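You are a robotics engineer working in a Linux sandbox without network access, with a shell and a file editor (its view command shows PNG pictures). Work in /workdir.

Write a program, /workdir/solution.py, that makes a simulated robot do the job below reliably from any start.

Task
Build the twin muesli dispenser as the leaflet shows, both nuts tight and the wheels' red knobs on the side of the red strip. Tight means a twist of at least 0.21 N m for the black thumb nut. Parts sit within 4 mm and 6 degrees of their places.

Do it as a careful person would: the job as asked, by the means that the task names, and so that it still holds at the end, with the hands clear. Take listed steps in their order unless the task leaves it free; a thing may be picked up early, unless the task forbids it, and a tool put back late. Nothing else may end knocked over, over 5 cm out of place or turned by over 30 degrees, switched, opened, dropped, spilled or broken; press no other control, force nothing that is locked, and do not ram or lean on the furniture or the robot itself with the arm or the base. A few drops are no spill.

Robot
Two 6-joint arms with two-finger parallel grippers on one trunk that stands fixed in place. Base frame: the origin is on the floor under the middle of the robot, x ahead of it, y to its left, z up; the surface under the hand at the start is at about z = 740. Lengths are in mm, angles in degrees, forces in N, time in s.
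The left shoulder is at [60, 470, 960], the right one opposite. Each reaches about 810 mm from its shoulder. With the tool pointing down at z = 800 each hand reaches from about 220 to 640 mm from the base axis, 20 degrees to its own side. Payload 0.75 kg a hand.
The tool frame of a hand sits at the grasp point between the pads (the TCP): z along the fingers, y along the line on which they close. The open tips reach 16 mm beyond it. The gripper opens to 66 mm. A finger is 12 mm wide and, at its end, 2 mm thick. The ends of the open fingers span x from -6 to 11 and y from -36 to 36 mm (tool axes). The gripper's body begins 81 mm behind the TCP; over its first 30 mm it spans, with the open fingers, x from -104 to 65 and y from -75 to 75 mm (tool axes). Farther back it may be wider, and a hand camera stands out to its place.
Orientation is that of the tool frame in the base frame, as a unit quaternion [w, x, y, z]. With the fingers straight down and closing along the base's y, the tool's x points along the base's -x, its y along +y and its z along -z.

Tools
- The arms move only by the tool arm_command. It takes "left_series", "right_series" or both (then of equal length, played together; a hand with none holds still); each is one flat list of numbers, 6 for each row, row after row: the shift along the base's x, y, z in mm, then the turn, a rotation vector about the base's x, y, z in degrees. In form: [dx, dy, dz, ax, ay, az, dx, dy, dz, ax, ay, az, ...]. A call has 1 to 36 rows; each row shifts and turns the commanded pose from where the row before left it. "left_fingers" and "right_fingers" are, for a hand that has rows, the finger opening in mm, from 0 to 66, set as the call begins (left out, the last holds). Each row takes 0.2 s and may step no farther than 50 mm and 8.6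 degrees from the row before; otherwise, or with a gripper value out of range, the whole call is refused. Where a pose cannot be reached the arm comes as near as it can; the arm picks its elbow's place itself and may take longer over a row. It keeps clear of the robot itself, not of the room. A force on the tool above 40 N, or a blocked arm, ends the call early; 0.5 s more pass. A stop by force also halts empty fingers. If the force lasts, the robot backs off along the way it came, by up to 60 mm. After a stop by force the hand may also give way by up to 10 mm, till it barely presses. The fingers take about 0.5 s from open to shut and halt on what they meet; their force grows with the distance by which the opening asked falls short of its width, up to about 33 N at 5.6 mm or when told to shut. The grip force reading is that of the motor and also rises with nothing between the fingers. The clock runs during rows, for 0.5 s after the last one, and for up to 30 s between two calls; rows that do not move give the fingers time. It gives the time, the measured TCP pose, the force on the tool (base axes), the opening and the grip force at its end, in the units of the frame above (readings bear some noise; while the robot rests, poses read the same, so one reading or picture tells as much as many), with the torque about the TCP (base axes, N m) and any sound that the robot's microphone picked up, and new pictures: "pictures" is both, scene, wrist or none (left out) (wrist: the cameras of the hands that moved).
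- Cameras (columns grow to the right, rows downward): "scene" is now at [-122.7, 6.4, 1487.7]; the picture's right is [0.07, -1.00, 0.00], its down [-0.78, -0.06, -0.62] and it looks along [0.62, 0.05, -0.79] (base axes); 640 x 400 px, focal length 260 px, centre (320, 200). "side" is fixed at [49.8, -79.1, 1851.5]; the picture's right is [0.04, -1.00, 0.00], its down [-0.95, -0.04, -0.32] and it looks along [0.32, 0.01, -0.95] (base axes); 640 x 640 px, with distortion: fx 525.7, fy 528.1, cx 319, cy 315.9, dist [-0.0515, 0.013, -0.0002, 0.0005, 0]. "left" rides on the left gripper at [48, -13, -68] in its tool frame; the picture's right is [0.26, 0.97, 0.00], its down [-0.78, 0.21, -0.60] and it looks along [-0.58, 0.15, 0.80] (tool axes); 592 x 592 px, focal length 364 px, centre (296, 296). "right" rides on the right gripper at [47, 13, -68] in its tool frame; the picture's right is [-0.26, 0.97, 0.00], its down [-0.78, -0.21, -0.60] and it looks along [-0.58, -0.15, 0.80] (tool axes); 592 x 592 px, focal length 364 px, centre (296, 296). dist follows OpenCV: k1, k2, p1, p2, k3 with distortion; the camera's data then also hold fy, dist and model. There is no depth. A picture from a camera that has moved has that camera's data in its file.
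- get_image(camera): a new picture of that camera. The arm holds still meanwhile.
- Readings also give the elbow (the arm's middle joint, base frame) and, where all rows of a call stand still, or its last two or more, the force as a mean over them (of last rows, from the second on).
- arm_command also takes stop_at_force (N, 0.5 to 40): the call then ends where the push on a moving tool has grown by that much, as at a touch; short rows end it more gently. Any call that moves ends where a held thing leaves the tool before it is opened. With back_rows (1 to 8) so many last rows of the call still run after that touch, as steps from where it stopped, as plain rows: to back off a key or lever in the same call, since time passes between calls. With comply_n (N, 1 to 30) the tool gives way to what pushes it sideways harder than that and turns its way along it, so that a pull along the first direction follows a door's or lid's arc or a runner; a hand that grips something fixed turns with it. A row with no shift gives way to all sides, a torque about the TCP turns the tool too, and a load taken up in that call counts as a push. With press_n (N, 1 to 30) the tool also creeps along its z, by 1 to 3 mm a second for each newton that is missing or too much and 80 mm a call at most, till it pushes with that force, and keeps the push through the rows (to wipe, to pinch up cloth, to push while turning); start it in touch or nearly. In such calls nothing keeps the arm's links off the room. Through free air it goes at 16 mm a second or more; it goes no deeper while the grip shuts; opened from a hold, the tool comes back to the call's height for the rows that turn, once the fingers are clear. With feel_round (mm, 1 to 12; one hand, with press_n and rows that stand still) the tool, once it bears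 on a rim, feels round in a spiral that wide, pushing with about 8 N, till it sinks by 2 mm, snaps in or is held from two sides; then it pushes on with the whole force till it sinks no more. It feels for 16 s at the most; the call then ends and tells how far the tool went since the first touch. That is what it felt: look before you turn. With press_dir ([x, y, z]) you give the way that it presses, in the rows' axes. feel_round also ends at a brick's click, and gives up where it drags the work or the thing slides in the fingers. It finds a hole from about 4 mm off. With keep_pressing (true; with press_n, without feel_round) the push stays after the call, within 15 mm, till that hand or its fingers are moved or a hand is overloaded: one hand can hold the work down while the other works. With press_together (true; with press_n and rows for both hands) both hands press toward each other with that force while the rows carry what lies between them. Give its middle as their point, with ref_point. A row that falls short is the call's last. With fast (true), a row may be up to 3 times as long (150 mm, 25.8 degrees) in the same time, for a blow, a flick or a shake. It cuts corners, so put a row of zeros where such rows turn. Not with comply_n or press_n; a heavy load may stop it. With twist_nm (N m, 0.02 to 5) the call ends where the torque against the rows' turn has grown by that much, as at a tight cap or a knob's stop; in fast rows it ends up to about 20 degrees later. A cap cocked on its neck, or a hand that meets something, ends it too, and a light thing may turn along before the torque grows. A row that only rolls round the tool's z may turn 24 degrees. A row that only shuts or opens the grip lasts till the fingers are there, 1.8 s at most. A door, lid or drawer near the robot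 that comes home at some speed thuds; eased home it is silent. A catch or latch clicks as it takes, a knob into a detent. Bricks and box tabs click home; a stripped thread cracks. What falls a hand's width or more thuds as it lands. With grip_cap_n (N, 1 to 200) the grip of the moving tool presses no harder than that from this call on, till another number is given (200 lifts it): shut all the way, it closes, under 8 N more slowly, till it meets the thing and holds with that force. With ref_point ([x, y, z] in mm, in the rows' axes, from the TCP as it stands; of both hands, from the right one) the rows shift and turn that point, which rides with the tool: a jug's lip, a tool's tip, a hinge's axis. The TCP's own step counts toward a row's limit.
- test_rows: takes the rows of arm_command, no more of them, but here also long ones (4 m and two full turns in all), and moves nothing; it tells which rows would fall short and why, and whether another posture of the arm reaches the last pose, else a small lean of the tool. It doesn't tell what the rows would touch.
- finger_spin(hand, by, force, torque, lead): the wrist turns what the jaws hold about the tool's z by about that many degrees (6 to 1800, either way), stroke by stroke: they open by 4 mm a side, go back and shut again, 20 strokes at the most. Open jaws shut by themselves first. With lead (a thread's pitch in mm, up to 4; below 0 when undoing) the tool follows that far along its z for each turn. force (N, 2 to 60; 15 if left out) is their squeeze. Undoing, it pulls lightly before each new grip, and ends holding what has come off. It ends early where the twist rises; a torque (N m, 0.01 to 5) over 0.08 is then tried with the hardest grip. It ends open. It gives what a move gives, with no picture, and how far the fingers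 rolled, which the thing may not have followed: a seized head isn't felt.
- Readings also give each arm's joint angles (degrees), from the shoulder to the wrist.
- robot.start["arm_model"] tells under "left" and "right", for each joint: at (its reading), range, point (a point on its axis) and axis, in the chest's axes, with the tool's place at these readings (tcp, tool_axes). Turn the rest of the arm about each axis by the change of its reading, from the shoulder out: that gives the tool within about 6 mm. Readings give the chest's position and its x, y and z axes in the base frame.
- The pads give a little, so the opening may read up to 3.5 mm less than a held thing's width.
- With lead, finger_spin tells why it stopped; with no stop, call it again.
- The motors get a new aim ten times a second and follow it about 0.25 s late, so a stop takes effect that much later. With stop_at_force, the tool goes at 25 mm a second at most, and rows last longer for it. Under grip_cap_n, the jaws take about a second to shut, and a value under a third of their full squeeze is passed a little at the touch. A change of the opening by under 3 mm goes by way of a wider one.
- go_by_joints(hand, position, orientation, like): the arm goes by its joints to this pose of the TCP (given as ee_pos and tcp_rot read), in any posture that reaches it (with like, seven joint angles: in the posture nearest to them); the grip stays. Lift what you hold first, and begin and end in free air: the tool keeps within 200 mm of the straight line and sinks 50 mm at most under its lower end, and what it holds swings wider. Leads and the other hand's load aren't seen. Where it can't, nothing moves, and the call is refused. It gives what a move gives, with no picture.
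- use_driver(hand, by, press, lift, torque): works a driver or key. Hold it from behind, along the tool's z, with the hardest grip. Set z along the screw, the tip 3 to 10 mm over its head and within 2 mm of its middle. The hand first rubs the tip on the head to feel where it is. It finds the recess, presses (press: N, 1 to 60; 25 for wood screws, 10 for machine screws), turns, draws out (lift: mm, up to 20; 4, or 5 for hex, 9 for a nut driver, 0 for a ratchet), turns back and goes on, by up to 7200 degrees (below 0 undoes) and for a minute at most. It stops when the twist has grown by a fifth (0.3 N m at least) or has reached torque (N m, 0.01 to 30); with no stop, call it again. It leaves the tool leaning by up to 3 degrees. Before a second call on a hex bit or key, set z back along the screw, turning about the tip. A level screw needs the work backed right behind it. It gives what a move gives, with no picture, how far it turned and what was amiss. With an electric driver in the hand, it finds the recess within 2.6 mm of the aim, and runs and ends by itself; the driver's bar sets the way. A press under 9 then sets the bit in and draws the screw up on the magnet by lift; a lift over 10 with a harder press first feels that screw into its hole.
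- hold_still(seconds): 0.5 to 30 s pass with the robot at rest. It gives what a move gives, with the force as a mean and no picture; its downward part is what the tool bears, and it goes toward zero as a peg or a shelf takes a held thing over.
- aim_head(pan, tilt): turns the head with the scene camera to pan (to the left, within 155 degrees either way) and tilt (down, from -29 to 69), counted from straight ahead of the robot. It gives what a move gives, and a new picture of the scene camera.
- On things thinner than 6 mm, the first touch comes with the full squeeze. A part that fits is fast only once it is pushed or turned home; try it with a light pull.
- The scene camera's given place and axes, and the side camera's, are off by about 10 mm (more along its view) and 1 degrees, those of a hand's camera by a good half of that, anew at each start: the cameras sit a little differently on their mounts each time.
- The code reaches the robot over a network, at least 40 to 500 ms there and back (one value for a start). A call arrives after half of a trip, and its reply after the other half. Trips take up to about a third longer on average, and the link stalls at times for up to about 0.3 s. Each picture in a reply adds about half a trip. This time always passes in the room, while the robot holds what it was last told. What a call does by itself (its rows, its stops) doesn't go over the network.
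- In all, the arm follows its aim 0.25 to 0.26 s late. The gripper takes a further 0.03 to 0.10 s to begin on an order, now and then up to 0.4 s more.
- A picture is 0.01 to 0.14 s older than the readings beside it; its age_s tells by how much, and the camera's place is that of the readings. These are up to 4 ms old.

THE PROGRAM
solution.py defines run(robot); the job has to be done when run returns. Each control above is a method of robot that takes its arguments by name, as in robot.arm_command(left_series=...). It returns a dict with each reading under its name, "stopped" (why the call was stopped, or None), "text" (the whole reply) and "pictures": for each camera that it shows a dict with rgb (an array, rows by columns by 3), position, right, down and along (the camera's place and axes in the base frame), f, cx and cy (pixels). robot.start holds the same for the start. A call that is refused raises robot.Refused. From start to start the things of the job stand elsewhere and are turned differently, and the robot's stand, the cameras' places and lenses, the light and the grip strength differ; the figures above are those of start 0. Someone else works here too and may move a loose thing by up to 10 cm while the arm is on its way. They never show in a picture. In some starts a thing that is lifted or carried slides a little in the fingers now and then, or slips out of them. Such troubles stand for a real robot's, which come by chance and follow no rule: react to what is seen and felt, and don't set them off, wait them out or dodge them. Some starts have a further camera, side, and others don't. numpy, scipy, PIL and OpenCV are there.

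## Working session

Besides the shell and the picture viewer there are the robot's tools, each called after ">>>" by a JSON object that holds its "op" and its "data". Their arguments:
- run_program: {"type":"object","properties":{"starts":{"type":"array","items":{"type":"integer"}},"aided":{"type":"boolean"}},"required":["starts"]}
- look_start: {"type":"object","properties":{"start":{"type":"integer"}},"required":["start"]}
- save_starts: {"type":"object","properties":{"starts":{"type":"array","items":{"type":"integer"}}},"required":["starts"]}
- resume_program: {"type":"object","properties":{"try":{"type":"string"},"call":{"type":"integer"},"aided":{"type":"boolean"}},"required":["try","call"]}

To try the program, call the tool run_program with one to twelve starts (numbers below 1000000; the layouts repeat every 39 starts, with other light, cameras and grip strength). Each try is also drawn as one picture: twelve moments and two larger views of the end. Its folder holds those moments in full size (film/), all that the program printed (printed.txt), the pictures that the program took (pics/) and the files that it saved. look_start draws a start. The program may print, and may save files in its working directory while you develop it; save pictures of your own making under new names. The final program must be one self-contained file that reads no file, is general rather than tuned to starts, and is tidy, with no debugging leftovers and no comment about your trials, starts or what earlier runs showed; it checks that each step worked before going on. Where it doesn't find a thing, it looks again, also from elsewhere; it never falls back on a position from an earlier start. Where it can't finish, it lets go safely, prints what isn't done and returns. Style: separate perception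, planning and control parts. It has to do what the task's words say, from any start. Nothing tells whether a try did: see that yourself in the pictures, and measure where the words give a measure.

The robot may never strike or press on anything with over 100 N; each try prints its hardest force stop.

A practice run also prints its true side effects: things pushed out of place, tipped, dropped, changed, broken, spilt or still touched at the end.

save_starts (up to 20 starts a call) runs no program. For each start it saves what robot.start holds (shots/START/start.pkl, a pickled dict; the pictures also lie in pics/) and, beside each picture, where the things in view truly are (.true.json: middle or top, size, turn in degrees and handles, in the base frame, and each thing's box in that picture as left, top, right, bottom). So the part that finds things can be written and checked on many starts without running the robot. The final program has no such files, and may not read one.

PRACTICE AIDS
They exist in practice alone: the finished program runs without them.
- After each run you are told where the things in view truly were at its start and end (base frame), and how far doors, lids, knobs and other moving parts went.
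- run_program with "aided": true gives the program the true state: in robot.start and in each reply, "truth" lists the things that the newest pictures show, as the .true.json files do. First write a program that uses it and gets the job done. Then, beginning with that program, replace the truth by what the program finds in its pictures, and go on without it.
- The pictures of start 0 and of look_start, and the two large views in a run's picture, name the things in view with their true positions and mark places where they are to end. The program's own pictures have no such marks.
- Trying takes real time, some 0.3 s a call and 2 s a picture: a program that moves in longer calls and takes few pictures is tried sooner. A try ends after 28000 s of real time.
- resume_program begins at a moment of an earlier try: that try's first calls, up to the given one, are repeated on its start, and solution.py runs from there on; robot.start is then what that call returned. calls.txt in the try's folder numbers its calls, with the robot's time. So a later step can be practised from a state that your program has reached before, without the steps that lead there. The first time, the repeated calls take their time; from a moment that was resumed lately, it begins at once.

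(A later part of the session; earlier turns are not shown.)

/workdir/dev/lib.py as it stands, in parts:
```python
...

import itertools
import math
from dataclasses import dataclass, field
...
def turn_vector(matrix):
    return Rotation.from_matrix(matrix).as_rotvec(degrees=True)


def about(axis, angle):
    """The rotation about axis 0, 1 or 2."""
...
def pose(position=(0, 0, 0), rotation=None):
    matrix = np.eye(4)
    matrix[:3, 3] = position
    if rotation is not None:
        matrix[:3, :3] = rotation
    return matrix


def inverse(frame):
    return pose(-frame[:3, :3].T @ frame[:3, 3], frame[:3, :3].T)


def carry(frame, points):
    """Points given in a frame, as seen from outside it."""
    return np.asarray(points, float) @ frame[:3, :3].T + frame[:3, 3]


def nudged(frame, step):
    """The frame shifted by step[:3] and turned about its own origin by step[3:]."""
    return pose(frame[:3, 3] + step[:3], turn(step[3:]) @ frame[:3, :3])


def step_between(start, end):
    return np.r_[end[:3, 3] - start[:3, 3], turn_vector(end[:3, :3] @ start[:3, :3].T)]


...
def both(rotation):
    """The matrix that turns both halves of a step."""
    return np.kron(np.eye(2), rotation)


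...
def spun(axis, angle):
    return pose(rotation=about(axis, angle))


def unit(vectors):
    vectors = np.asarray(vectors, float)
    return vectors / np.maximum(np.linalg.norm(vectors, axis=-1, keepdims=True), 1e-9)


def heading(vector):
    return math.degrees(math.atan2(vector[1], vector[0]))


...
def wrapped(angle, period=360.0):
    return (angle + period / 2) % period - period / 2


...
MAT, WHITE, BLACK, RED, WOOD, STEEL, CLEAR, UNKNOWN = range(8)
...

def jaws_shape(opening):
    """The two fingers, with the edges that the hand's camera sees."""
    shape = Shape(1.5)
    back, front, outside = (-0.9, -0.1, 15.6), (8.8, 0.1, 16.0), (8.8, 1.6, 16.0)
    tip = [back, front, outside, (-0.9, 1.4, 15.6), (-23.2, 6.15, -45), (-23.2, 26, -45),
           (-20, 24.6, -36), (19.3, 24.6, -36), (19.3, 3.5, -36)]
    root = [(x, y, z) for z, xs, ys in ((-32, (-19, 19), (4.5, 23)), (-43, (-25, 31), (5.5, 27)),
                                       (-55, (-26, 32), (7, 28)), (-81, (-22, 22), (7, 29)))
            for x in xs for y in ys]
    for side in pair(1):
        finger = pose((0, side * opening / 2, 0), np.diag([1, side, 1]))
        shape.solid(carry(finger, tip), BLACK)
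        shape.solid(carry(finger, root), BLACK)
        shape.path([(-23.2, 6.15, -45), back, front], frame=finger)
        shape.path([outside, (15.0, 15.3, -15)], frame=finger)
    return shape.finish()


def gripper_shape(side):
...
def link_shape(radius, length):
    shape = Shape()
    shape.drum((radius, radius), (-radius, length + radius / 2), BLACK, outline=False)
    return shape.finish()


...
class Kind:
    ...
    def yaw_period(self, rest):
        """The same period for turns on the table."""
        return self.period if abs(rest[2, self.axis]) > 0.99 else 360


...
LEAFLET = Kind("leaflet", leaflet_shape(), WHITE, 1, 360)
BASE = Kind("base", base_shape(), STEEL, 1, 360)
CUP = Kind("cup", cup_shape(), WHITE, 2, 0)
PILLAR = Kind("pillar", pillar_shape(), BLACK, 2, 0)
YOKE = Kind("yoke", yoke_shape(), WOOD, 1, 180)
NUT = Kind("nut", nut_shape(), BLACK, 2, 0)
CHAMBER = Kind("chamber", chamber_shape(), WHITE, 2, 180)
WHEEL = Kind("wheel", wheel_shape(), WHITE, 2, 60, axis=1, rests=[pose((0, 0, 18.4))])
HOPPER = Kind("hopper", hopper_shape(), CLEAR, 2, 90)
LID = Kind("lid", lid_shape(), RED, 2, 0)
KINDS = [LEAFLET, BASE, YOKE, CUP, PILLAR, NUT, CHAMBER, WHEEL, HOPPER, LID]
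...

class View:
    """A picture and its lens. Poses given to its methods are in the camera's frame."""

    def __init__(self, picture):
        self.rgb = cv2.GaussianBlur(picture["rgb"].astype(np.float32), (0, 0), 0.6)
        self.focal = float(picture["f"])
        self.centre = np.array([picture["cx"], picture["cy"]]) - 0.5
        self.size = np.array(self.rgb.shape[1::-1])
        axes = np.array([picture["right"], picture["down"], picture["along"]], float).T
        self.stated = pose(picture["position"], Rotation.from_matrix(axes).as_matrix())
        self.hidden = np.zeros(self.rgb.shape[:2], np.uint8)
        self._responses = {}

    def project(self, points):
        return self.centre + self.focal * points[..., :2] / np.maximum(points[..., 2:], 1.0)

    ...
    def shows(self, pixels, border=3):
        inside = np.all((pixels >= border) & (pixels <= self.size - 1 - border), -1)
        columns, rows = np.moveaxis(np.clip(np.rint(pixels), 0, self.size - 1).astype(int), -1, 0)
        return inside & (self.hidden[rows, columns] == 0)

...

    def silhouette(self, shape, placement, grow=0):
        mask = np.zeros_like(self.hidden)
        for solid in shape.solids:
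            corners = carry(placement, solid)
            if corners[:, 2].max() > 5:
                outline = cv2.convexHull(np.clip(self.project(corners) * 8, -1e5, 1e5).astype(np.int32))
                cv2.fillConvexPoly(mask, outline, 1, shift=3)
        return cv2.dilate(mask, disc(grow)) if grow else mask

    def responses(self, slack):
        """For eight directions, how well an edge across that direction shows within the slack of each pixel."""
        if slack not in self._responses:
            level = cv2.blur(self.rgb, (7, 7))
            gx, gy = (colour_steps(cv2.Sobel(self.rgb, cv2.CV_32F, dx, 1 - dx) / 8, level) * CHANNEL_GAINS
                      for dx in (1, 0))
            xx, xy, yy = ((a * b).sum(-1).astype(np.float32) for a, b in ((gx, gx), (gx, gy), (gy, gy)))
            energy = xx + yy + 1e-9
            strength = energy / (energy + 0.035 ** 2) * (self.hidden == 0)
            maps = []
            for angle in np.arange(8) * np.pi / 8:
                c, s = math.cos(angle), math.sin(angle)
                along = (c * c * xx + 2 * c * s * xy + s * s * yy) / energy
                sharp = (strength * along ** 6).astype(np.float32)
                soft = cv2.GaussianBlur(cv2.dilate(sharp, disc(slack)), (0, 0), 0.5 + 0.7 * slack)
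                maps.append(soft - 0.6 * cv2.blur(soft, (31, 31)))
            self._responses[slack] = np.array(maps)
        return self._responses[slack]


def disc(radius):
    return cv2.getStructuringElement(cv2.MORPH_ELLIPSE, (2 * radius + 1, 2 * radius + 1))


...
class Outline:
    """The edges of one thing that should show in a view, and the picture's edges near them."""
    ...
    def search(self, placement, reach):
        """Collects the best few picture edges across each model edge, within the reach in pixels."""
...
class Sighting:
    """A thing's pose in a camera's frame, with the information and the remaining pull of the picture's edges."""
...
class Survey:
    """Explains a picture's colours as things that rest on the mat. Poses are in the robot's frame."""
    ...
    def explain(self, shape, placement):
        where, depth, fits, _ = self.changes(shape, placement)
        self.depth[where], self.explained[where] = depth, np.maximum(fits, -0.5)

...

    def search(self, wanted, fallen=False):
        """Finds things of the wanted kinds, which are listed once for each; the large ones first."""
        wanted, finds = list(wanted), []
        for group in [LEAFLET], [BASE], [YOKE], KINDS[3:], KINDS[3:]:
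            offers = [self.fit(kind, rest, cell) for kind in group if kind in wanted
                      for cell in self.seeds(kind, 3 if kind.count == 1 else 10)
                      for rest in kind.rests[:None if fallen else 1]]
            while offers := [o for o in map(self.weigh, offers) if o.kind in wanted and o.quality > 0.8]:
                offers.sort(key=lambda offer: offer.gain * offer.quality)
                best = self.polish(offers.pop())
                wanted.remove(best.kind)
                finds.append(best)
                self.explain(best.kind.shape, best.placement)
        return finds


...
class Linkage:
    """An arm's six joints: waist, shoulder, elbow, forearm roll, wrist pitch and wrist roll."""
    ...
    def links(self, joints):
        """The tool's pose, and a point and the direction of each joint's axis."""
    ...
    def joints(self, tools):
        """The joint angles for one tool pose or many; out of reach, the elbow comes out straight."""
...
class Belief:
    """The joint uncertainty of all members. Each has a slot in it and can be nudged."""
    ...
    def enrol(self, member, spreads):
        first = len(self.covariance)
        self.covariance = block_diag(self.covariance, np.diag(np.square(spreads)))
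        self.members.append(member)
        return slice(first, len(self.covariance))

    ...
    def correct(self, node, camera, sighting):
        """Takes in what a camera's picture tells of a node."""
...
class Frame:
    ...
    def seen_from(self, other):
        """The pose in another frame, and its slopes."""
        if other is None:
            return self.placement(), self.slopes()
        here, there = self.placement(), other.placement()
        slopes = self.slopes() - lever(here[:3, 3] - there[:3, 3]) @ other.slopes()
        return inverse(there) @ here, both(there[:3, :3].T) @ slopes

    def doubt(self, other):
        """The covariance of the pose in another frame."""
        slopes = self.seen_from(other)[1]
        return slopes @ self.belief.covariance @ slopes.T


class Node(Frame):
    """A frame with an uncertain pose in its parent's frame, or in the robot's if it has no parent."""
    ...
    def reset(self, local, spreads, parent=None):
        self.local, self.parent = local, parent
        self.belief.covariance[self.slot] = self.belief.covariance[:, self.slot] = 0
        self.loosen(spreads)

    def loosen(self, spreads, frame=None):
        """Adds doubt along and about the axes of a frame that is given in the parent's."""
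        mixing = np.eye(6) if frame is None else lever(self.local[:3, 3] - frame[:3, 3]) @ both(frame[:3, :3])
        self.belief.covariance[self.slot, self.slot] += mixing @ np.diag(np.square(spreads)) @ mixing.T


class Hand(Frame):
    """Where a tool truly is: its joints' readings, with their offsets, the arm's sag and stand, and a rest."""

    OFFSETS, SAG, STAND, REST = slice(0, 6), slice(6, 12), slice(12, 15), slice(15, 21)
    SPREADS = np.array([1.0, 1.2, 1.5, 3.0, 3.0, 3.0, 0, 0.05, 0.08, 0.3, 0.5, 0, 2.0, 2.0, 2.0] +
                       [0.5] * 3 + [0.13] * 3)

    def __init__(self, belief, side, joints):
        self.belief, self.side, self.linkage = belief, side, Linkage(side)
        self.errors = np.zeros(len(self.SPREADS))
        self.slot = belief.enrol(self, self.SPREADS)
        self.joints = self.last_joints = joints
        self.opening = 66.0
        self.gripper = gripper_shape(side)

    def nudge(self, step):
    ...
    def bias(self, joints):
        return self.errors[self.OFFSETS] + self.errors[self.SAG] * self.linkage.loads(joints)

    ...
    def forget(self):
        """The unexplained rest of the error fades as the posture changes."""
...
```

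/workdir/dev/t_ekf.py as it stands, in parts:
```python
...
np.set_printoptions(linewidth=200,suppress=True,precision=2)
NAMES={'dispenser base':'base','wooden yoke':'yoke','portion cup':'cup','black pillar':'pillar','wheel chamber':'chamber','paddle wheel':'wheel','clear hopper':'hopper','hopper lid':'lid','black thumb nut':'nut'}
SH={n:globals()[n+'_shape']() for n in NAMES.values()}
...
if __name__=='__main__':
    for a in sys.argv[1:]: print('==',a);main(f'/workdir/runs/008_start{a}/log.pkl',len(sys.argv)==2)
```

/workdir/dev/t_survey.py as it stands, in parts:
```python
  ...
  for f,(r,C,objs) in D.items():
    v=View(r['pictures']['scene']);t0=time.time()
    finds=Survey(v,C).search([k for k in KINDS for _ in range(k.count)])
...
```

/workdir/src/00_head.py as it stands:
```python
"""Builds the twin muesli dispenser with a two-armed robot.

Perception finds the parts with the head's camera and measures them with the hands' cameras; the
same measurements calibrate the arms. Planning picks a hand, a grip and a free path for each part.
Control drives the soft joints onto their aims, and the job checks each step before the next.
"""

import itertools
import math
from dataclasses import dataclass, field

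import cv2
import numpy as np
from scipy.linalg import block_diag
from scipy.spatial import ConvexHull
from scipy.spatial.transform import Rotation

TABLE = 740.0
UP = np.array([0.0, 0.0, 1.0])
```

View /workdir/tmp/a.png

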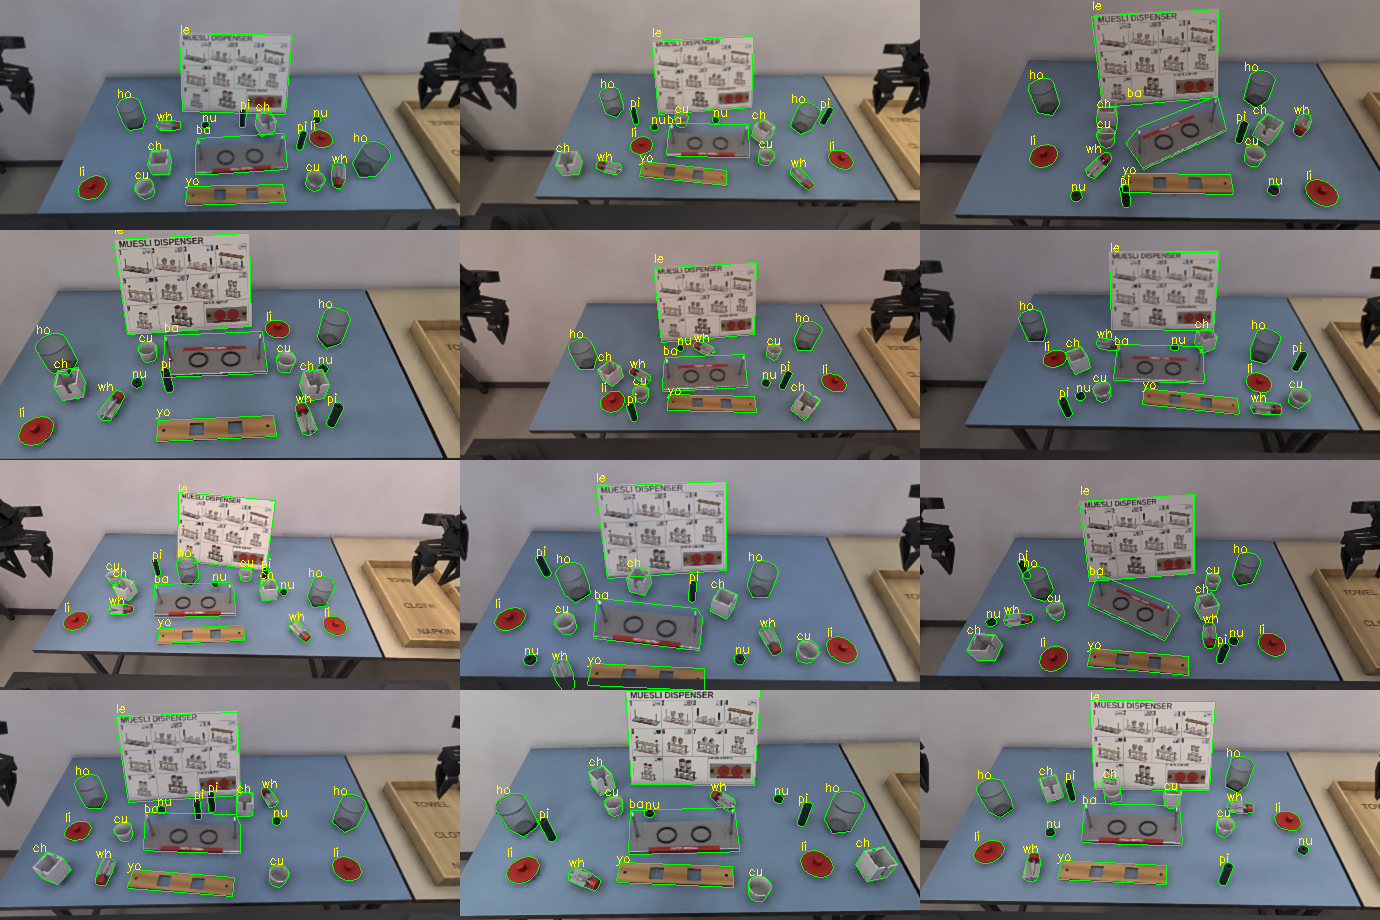

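```bash
cd /workdir && export OMP_NUM_THREADS=1 && python - <<'E'
s=open('src/00_head.py').read()
s=s.replace("import itertools\n","import functools\nimport itertools\n")
open('src/00_head.py','w').write(s)
s=open('src/25_parts.py').read()
s=s.replace("def jaws_shape(opening):","@functools.cache\ndef jaws_shape(opening):")
open('src/25_parts.py','w').write(s)
s=open('src/32_survey.py').read()
s=s.replace('''    def search(self, wanted, fallen=False):
        """Finds things of the wanted kinds, which are listed once for each; the large ones first."""
        wanted, finds = list(wanted), []''','''    def search(self, wanted, accept, fallen=False):
        """Offers things of the wanted kinds, which are listed once for each; the large ones first."""
        wanted = list(wanted)''')
s=s.replace('''                wanted.remove(best.kind)
                finds.append(best)
                self.explain(best.kind.shape, best.placement)
        return finds
''','''                if accept(best):
                    wanted.remove(best.kind)
                    self.explain(best.kind.shape, best.placement)
''')
open('src/32_survey.py','w').write(s)
s=open('src/40_belief.py').read()
a=s.index('    def __init__(self, belief, side, joints):');b=s.index('    def nudge',a)
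s=s[:a]+'''    UPPER_ARM, FOREARM = link_shape(42, 306), link_shape(36, 300)

    def __init__(self, belief, name, start):
        side = 1 if name == "right" else -1
        self.belief, self.name, self.linkage = belief, name, Linkage(side)
        self.errors = np.zeros(len(self.SPREADS))
        self.slot = belief.enrol(self, self.SPREADS)
        self.gripper = gripper_shape(side)
        self.mounts = []
        self.read(start)
        self.last_joints = self.joints
        self.camera = Node(belief, self.mounts[0], np.zeros(6), self)
        self.camera.loosen((3.5, 3.5, 8.0, 0.4, 0.4, 0.4), self.camera.local)

    def read(self, reply):
        """Takes the joints from the tool's reading, or from the camera's finer one if there is a picture."""
        rotation = Rotation.from_quat(np.roll(reply[f"{self.name}_tcp_rot"], -1)).as_matrix()
        tool = pose(reply[f"{self.name}_ee_pos"], rotation)
        picture = (reply.get("pictures") or {}).get(self.name)
        if picture is not None:
            self.mounts.append(inverse(tool) @ stated_pose(picture))
            steps = [step_between(self.mounts[0], mount) for mount in self.mounts]
            tool = stated_pose(picture) @ inverse(nudged(self.mounts[0], np.mean(steps, 0)))
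        self.joints, self.opening = self.linkage.joints(tool), reply[f"{self.name}_opening"]

    def jaws(self, opening=None):
        return jaws_shape(round(self.opening if opening is None else opening))

    def bodies(self, joints, opening=None):
        """The shapes and poses of the jaws, the gripper, the forearm and the upper arm."""
        tool, points = self.tool(joints), self.linkage.links(joints + self.bias(joints))[1]
        return [(self.jaws(opening), tool), (self.gripper, tool),
                (self.FOREARM, pointing(points[2], points[3])), (self.UPPER_ARM, pointing(points[1], points[2]))]

'''+s[b:]
s=s.replace("[0.5] * 3 + [0.13] * 3)\n\n    UPPER","[0.5] * 3 + [0.13] * 3)\n    UPPER")
open('src/40_belief.py','w').write(s)
s=open('src/30_edges.py').read()
s=s.replace('''        axes = np.array([picture["right"], picture["down"], picture["along"]], float).T
        self.stated = pose(picture["position"], Rotation.from_matrix(axes).as_matrix())
''','')
s=s.replace('''class View:''','''def stated_pose(picture):
    axes = np.array([picture["right"], picture["down"], picture["along"]], float).T
    return pose(picture["position"], Rotation.from_matrix(axes).as_matrix())


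class View:''')
a=s.index('    def silhouette');b=s.index('    def responses')
s=s[:a]+'''    def hide(self, shape, placement, grow):
        """Leaves out of the picture what a shape covers, and so many pixels around it."""
        mask = np.zeros_like(self.hidden)
        for solid in shape.solids:
            corners = carry(placement, solid)
            if corners[:, 2].mean() > 10:
                outline = cv2.convexHull(np.clip(self.project(corners) * 8, -1e5, 1e5).astype(np.int32))
                cv2.fillConvexPoly(mask, outline, 1, shift=3)
        self.hidden |= cv2.dilate(mask, disc(grow))

'''+s[b:]
open('src/30_edges.py','w').write(s)
s=open('src/10_geometry.py').read()
s=s.replace('''def heading(vector):''','''def pointing(start, end):
    """A frame at the start whose z axis points to the end."""
    x, y, z = unit(end - start)
    return pose(start, about(2, heading((x, y))) @ about(1, heading((z, math.hypot(x, y)))))


def heading(vector):''')
open('src/10_geometry.py','w').write(s)
E
cat > src/45_world.py <<'E'
# ---------------------------------------------------------------------------
# Perception: what is known of the things, and how pictures change it
# ---------------------------------------------------------------------------

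PAD = np.array([4.0, 0.0, 11.0])


class Thing(Node):
    """It is located once it has a believed place, and sure once a hand's camera has seen it there."""

    def __init__(self, belief, kind):
        super().__init__(belief, np.eye(4), np.zeros(6))
        self.kind, self.shape = kind, kind.shape
        self.located = self.sure = False
        self.support = 0.0

    def centre(self):
        return carry(self.placement(), self.shape.middle)

    def held(self):
        return isinstance(self.parent, Hand)


class World:
    def __init__(self, start):
        self.belief = Belief()
        self.hands = [Hand(self.belief, name, start) for name in ("left", "right")]
        self.neck = Node(self.belief, np.eye(4), np.zeros(6))
        self.head = Node(self.belief, np.eye(4), (9, 9, 13, 0.9, 0.9, 0.9), self.neck)
        self.things = [Thing(self.belief, kind) for kind in KINDS for _ in range(kind.count)]
        self.base = self.all(BASE)[0]

    def all(self, kind):
        return [thing for thing in self.things if thing.kind is kind]

    def load(self, hand):
        return next((thing for thing in self.things if thing.parent is hand), None)

    def unsure(self):
        return [thing for thing in self.things if not thing.sure]

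    def read(self, reply):
        for hand in self.hands:
            hand.read(reply)

    def find_fingers(self, hand, picture):
        """Finds where the camera sits on the hand, from the fingers' outlines."""
        expected = hand.seen_from(hand.camera)[0]
        sighting = sight(View(picture), jaws_shape(hand.opening), expected, hand.doubt(hand.camera))
        found = sighting is not None and sighting.support > 0.75
        if found:
            self.belief.correct(hand, hand.camera, sighting)
        return found

    def view(self, picture, camera):
        """The picture without the robot's own arms."""
        view, frame = View(picture), inverse(camera.placement())
        for hand in self.hands:
            if camera is hand.camera:
                view.hide(hand.jaws(), frame @ hand.placement(), 4)
            else:
                for shape, placement in hand.bodies(hand.joints):
                    view.hide(shape, frame @ placement, 6)
        return view

    def around(self, thing, camera):
        frame = inverse(camera.placement())
        return [(other.shape, frame @ other.placement()) for other in self.things
                if other.located and other is not thing]

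    def survey(self, view, camera, accept, fallen):
        survey = Survey(view, camera.placement())
        for thing in self.things:
            if thing.sure:
                survey.explain(thing.shape, thing.placement())
        survey.search([thing.kind for thing in self.unsure()], accept, fallen)

    def nearest(self, things, find):
        """The thing that a find most likely is."""
        def distance(thing):
            return np.linalg.norm((thing.placement() - find.placement)[:3, 3]) if thing.located else 120
        return min((thing for thing in things if thing.kind is find.kind), key=distance)

    def glimpse(self, picture, fallen=False):
        """Locates the unsure things roughly in a picture of the head's camera."""
        self.neck.local = stated_pose(picture)
        unsure = self.unsure()

        def accept(find):
            thing = self.nearest(unsure, find)
            unsure.remove(thing)
            thing.reset(find.placement, resting_spreads(find, 50, 3))
            seen = thing.seen_from(self.head)[0]
            across = np.eye(3) - np.outer(unit(seen[:3, 3]), unit(seen[:3, 3]))
            self.belief.correct(thing, self.head, Sighting(seen, block_diag(across / 9, np.zeros((3, 3))), np.zeros(6)))
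            thing.located, thing.sure = True, find.kind in (LEAFLET, BASE, YOKE)
            return True

        self.survey(self.view(picture, self.head), self.head, accept, fallen)

    def look(self, hand, picture, focus=(), fallen=False):
        """Measures the things in focus and a few landmarks in a hand's picture. Gives the things seen."""
        hand.forget()
        camera, view, seen = hand.camera, self.view(picture, hand.camera), set()
        landmarks = [thing for thing in self.things if thing.sure and not thing.held() and thing.kind is not LEAFLET]
        edges = {thing: len(Outline(view, thing.shape, thing.seen_from(camera)[0], gap=5.0)) for thing in landmarks}
        load = self.load(hand)
        if load and self.measure_load(view, camera, load):
            seen.add(load)
        for thing in sorted(landmarks, key=lambda thing: -edges[thing]):
            if thing.parent is not None and thing not in focus and len(seen) >= 4:
                continue
            sighting = self.sight(view, camera, thing) if edges[thing] >= 12 else None
            if sighting is None:
                continue
            if sighting.support > 0.5 and sighting.surprise < 30:
                self.belief.correct(thing, camera, sighting)
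                seen.add(thing)
            elif thing.parent is None and thing is not self.base and sighting.support < 0.35 and sighting.edges > 30:
                thing.sure = False
        if self.unsure():
            self.survey(view, camera, lambda find: self.confirm(view, camera, find, seen), fallen)
        return seen

    def sight(self, view, camera, thing, extra=0.0):
        behind = MAT if thing.parent is None else UNKNOWN
        return sight(view, thing.shape, thing.seen_from(camera)[0], thing.doubt(camera) + extra,
                     self.around(thing, camera), behind)

    def measure_load(self, view, camera, load):
        """Measures a held thing, with more doubt if it seems to have slid in the fingers."""
        load.loosen((0.1, 0.05, 0.1, 0.1, 0.2, 0.1), pose(PAD))
        sighting = self.sight(view, camera, load)
        if sighting is None or sighting.support < max(0.6, 0.9 * load.support) or sighting.surprise > 16:
            covariance = self.belief.covariance.copy()
            load.loosen((3.0, 0.7, 3.0, 2.0, 7.0, 2.0), pose(PAD))
            wider = self.sight(view, camera, load)
            if wider is not None and wider.support > (0 if sighting is None else sighting.support + 0.02):
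                sighting = wider
            else:
                self.belief.covariance = covariance
        if sighting is None or sighting.support < 0.45:
            return False
        self.belief.correct(load, camera, sighting)
        load.support = sighting.support
        return True

    def confirm(self, view, camera, find, seen):
        """Takes a find for an unsure thing if its edges are in the picture, too."""
        frame = inverse(camera.placement())
        others = [(thing.shape, frame @ thing.placement()) for thing in self.things if thing.sure]
        spreads = both(frame[:3, :3]) * np.maximum(resting_spreads(find, 4, 5), (0, 0, 1.0, 0.5, 0.5, 0))
        period = find.kind.yaw_period(find.placement)
        starts = [frame @ find.placement @ spun(2, yaw) for yaw in (np.arange(0, period, 15) if period in (90, 180)
                                                                    and find.kind is not YOKE else [0])]
        sightings = [sight(view, find.kind.shape, start, spreads @ spreads.T, others, MAT, 2) for start in starts]
        best = max(filter(None, sightings), key=lambda sighting: sighting.support, default=None)
        if best is None or best.support < 0.6 or best.edges < 30 or find.quality < 1.8:
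            return False
        whole = view.project(carry(best.placement, find.kind.shape.skin))
        if view.shows(whole).mean() < (0.3 if find.kind.count == 1 else 0.7):
            return False
        thing = self.nearest(self.unsure(), find)
        measured = camera.placement() @ best.placement
        yaw = turn_vector(measured[:3, :3] @ find.placement[:3, :3].T)[2]
        find.placement = pose((*measured[:2, 3], find.placement[2, 3]), about(2, yaw) @ find.placement[:3, :3])
        thing.reset(find.placement, resting_spreads(find, 20, 10))
        self.belief.correct(thing, camera, best)
        thing.located = thing.sure = True
        seen.add(thing)
        return True


def resting_spreads(find, shift, yaw):
    """The doubt about a thing that rests on the table."""
    return np.array([shift, shift, 0.15, 0.1, 0.1, yaw if find.kind.yaw_period(find.placement) else 0])


E
python dev/build.py && cd dev && cat > util.py <<'E'
import pickle,glob,sys,time
from lib import *
np.set_printoptions(linewidth=200,suppress=True,precision=2)
NAMES={'dispenser base':BASE,'wooden yoke':YOKE,'portion cup':CUP,'black pillar':PILLAR,'wheel chamber':CHAMBER,'paddle wheel':WHEEL,'clear hopper':HOPPER,'hopper lid':LID,'black thumb nut':NUT}
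def truth_pose(t):
    n=NAMES[t['name']].name;T=pose((*t['centre'][:2],740),about(2,t['yaw']))
    return T@pose({'wheel':(0,10,18.4),'base':(0,.7,0)}.get(n,(0,0,0)))
def report(W,truth):
    out=[]
    for th in W.things:
        c=[truth_pose(t) for t in truth if NAMES[t['name']] is th.kind]
        if not c: continue
        if not th.located: out.append(th.kind.name+':NONE');continue
        P=th.placement();T=min(c,key=lambda T:np.linalg.norm((T-P)[:2,3]));p=th.kind.yaw_period(np.eye(4))
        B=[truth_pose(t) for t in truth if t['name']=='dispenser base'][0];off=(W.base.placement()-B)[:2,3]
        d=np.linalg.norm((P-T)[:2,3]-off);e=wrapped(heading(P[:,0])-heading(T[:,0]),p) if p else 0
        if not th.sure or d>5 or abs(e)>3: out.append('%s%s %.0f/%.0f°'%('' if th.sure else '?',th.kind.name,d,e))
    return out
E
cat > t_world.py <<'E'
from util import *
for a in sys.argv[1:]:
    L=pickle.load(open(f'/workdir/runs/008_start{a}/log.pkl','rb'));W=World(L[0][2])
    print('==',a,[W.find_fingers(h,L[0][2]['pictures'][h.name]) for h in W.hands])
    r=[r for t,s,r in L if t=='scene'][0];W.read(r);W.glimpse(r['pictures']['scene']);truth=r['truth']
    looks=[(s,r) for t,s,r in L if t=='look'];txt=''
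    for k in (4,10,3,2,1,0,5,9,8,7,6,11):
        s,r=looks[k];t0=time.time();W.read(r);h=[h for h in W.hands if h.name==s][0]
        seen=W.look(h,r['pictures'][s]);txt+=' %d/%d(%.0fs)'%(len(seen),len(W.unsure()),time.time()-t0)
        bad=[x for x in report(W,truth) if x[0]!='?' and 'NONE' not in x]
        if bad:txt+=str(bad)
    print(txt,report(W,truth),flush=True)
E
(python t_world.py 0 1 5 10 11 13 > ../tmp/o1.txt 2>&1 & python t_world.py 14 18 21 24 25 27 > ../tmp/o2.txt 2>&1; wait); cat ../tmp/o1.txt ../tmp/o2.txt
```

```text
== 0 [np.True_, np.True_]
 6/10(14s)['pillar 6/0°', 'nut 7/0°', 'lid 6/0°'] 7/6(6s)['nut 6/0°', 'chamber 5/1°', 'wheel 6/1°', 'hopper 7/1°', 'lid 5/0°'] 7/5(2s) 10/3(2s) 3/2(1s) 3/2(2s) 7/2(1s) 7/2(1s) 11/2(1s) 3/1(4s) 5/0(3s) 4/0(0s) []
== 1 [np.True_, np.True_]
 7/9(4s) 7/5(3s) 6/5(1s) 10/2(2s) 3/1(5s) 5/1(1s) 6/1(1s) 7/1(1s) 11/1(1s) 4/1(0s) 5/0(0s) 4/0(0s) []
== 5 [np.True_, np.True_]
 7/9(4s)['wheel 7/-1°', 'hopper 9/-1°', 'lid 10/0°'] 5/6(4s)['pillar 6/0°', 'chamber 7/-1°', 'wheel 6/-1°', 'hopper 9/-1°', 'lid 10/0°'] 5/5(1s) 10/4(1s) 4/1(2s) 6/1(1s) 5/1(1s) 7/1(1s) 11/1(1s) 4/0(0s) 5/0(0s) 4/0(1s) []
== 10 [np.True_, np.True_]
 10/6(5s)['chamber 6/-1°', 'wheel 9/-3°', 'hopper 7/-2°'] 7/3(3s)['chamber 6/-1°', 'wheel 5/-1°', 'wheel 9/-3°', 'hopper 8/3°', 'hopper 8/-2°', 'lid 7/0°'] 7/3(1s)['wheel 6/-2°', 'hopper 4/4°'] 12/2(1s)['wheel 5/-2°', 'hopper 4/4°'] 1/2(0s)['wheel 5/-2°', 'hopper 3/4°'] 1/2(0s) 4/2(0s) 7/2(1s) 11/1(1s) 6/0(0s) 7/0(0s) 4/0(0s) []
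== 11 [np.True_, np.True_]
 6/10(3s) 7/7(3s) 8/7(1s) 11/4(2s) 5/1(4s)['hopper 2/3°'] 4/0(1s) 5/0(0s) 9/0(0s)['hopper 6/3°', 'lid 6/0°'] 13/0(1s)['hopper 6/3°', 'lid 6/0°'] 2/0(0s)['hopper 6/3°', 'lid 6/0°'] 2/0(0s)['hopper 5/3°', 'lid 5/0°'] 4/0(0s)['hopper 5/3°', 'lid 5/0°'] ['hopper 5/3°', 'lid 5/0°']
== 13 [np.True_, np.True_]
 10/6(4s) 6/6(2s)['cup 8/0°', 'pillar 6/0°', 'hopper 9/2°'] 8/6(5s)['cup 5/0°', 'hopper 5/1°'] 9/4(5s) 2/3(2s) 2/3(0s) 3/3(1s) 5/3(1s) 10/2(1s) 5/0(3s) 5/0(0s) 4/0(0s) []
== 14 [np.True_, np.True_]
 8/8(5s)['cup 8/0°', 'pillar 15/0°', 'nut 5/0°', 'chamber 7/-1°', 'hopper 13/-1°', 'lid 10/0°'] 7/4(4s)['cup 8/0°', 'pillar 16/0°', 'nut 10/0°', 'nut 5/0°', 'chamber 10/-1°', 'chamber 8/-2°', 'wheel 8/-2°', 'hopper 18/-1°', 'hopper 14/-1°', 'lid 11/0°'] 8/4(1s)['pillar 9/0°', 'nut 6/0°', 'chamber 6/-1°', 'hopper 10/-0°', 'hopper 8/-0°', 'lid 7/0°'] 12/2(1s)['pillar 7/0°', 'pillar 10/0°', 'nut 6/0°', 'chamber 6/-1°', 'wheel 7/-2°', 'hopper 10/-0°', 'hopper 8/-1°', 'lid 7/0°'] 2/2(0s)['pillar 7/0°', 'pillar 10/0°', 'nut 6/0°', 'chamber 6/-1°', 'wheel 7/-1°', 'hopper 10/-0°', 'hopper 8/-1°', 'lid 7/0°'] 4/1(1s)['pillar 6/0°', 'pillar 9/0°', 'nut 5/0°', 'chamber 5/-1°', 'wheel 7/-1°', 'hopper 9/-1°', 'hopper 8/-0°', 'lid 6/0°', 'lid 7/0°'] 6/1(1s)['pillar 6/0°', 'pillar 9/0°', 'nut 5/0°', 'chamber 5/-1°', 'wheel 7/-1°', 'hopper 9/-1°', 'hopper 7/-0°', 'lid 6/0°', 'lid 6/0°'] 6/1(1s)['pillar 5/0°', 'hopper 5/-1°'] 7/1(1s) 5/0(1s) 6/0(0s) 7/0(1s) []
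== 18 [np.True_, np.True_]
 6/10(5s)['pillar 6/0°', 'chamber 5/-1°', 'wheel 7/0°', 'hopper 9/-2°'] 9/4(4s)['cup 9/0°', 'pillar 6/0°', 'pillar 6/0°', 'chamber 7/-1°', 'chamber 5/-1°', 'wheel 8/-0°', 'wheel 7/-2°', 'hopper 9/-2°'] 6/4(1s)['cup 6/0°'] 7/3(1s)['cup 6/0°', 'lid 6/0°'] 5/2(1s)['cup 6/0°', 'lid 5/0°'] 6/2(1s)['cup 5/0°', 'lid 5/0°'] 5/2(1s) 9/1(1s) 9/1(1s) 2/1(0s) 3/1(1s) 9/0(1s) []
== 21 [np.True_, np.True_]
 5/11(6s)['hopper 7/-2°'] 6/9(4s)['pillar 5/0°', 'chamber 7/-2°', 'hopper 9/-2°', 'hopper 11/-2°'] 3/9(1s) 11/5(1s) 5/1(1s)['cup 5/0°'] 6/1(1s)['cup 5/0°'] 4/1(0s)['cup 5/0°'] 5/1(1s) 13/0(1s) 2/0(0s) 3/0(0s) 4/0(0s) []
== 24 [np.True_, np.True_]
 5/11(4s)['hopper 6/-1°'] 5/8(3s) 3/8(1s) 10/5(1s) 5/2(5s) 5/1(1s) 2/1(1s) 5/1(1s) 9/0(1s) 2/0(0s) 3/0(0s) 2/0(0s) []
== 25 [np.True_, np.True_]
 6/10(3s)['nut 7/0°', 'chamber 5/2°', 'wheel 7/2°', 'hopper 12/0°'] 10/4(2s)['cup 9/0°', 'cup 6/0°', 'pillar 5/0°', 'nut 6/0°', 'nut 9/0°', 'chamber 7/2°', 'wheel 9/2°', 'hopper 15/1°', 'hopper 12/4°'] 7/4(1s)['hopper 7/-0°', 'hopper 5/3°'] 6/4(1s)['hopper 7/-0°', 'hopper 5/3°'] 6/1(3s)['nut 5/0°', 'hopper 7/-0°', 'hopper 6/1°', 'lid 5/0°'] 5/1(0s)['cup 5/0°', 'nut 5/0°', 'chamber 5/0°', 'wheel 5/1°', 'hopper 8/-0°', 'hopper 6/1°', 'lid 6/0°'] 5/1(0s)['cup 5/0°', 'nut 6/0°', 'chamber 5/0°', 'wheel 5/1°', 'hopper 8/-0°', 'hopper 6/1°', 'lid 6/0°'] 7/1(0s)['hopper 7/-0°'] 14/1(1s)['hopper 7/-0°', 'hopper 5/1°'] 2/0(0s)['hopper 6/1°', 'lid 6/0°'] 2/0(0s)['hopper 6/1°', 'lid 5/0°'] 6/0(0s)['hopper 6/1°', 'lid 6/0°'] ['hopper 6/1°', 'lid 6/0°']
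== 27 [np.True_, np.True_]
 8/8(3s)['pillar 7/0°', 'nut 5/0°', 'hopper 8/1°', 'lid 6/0°'] 6/5(2s)['pillar 8/0°', 'pillar 8/0°', 'nut 6/0°', 'chamber 7/0°', 'hopper 9/1°', 'lid 8/0°'] 7/5(1s) 9/3(2s) 3/1(1s) 5/1(1s) 5/1(0s) 8/1(0s) 11/1(1s) 4/0(3s) 3/0(0s) 4/0(0s) []
```

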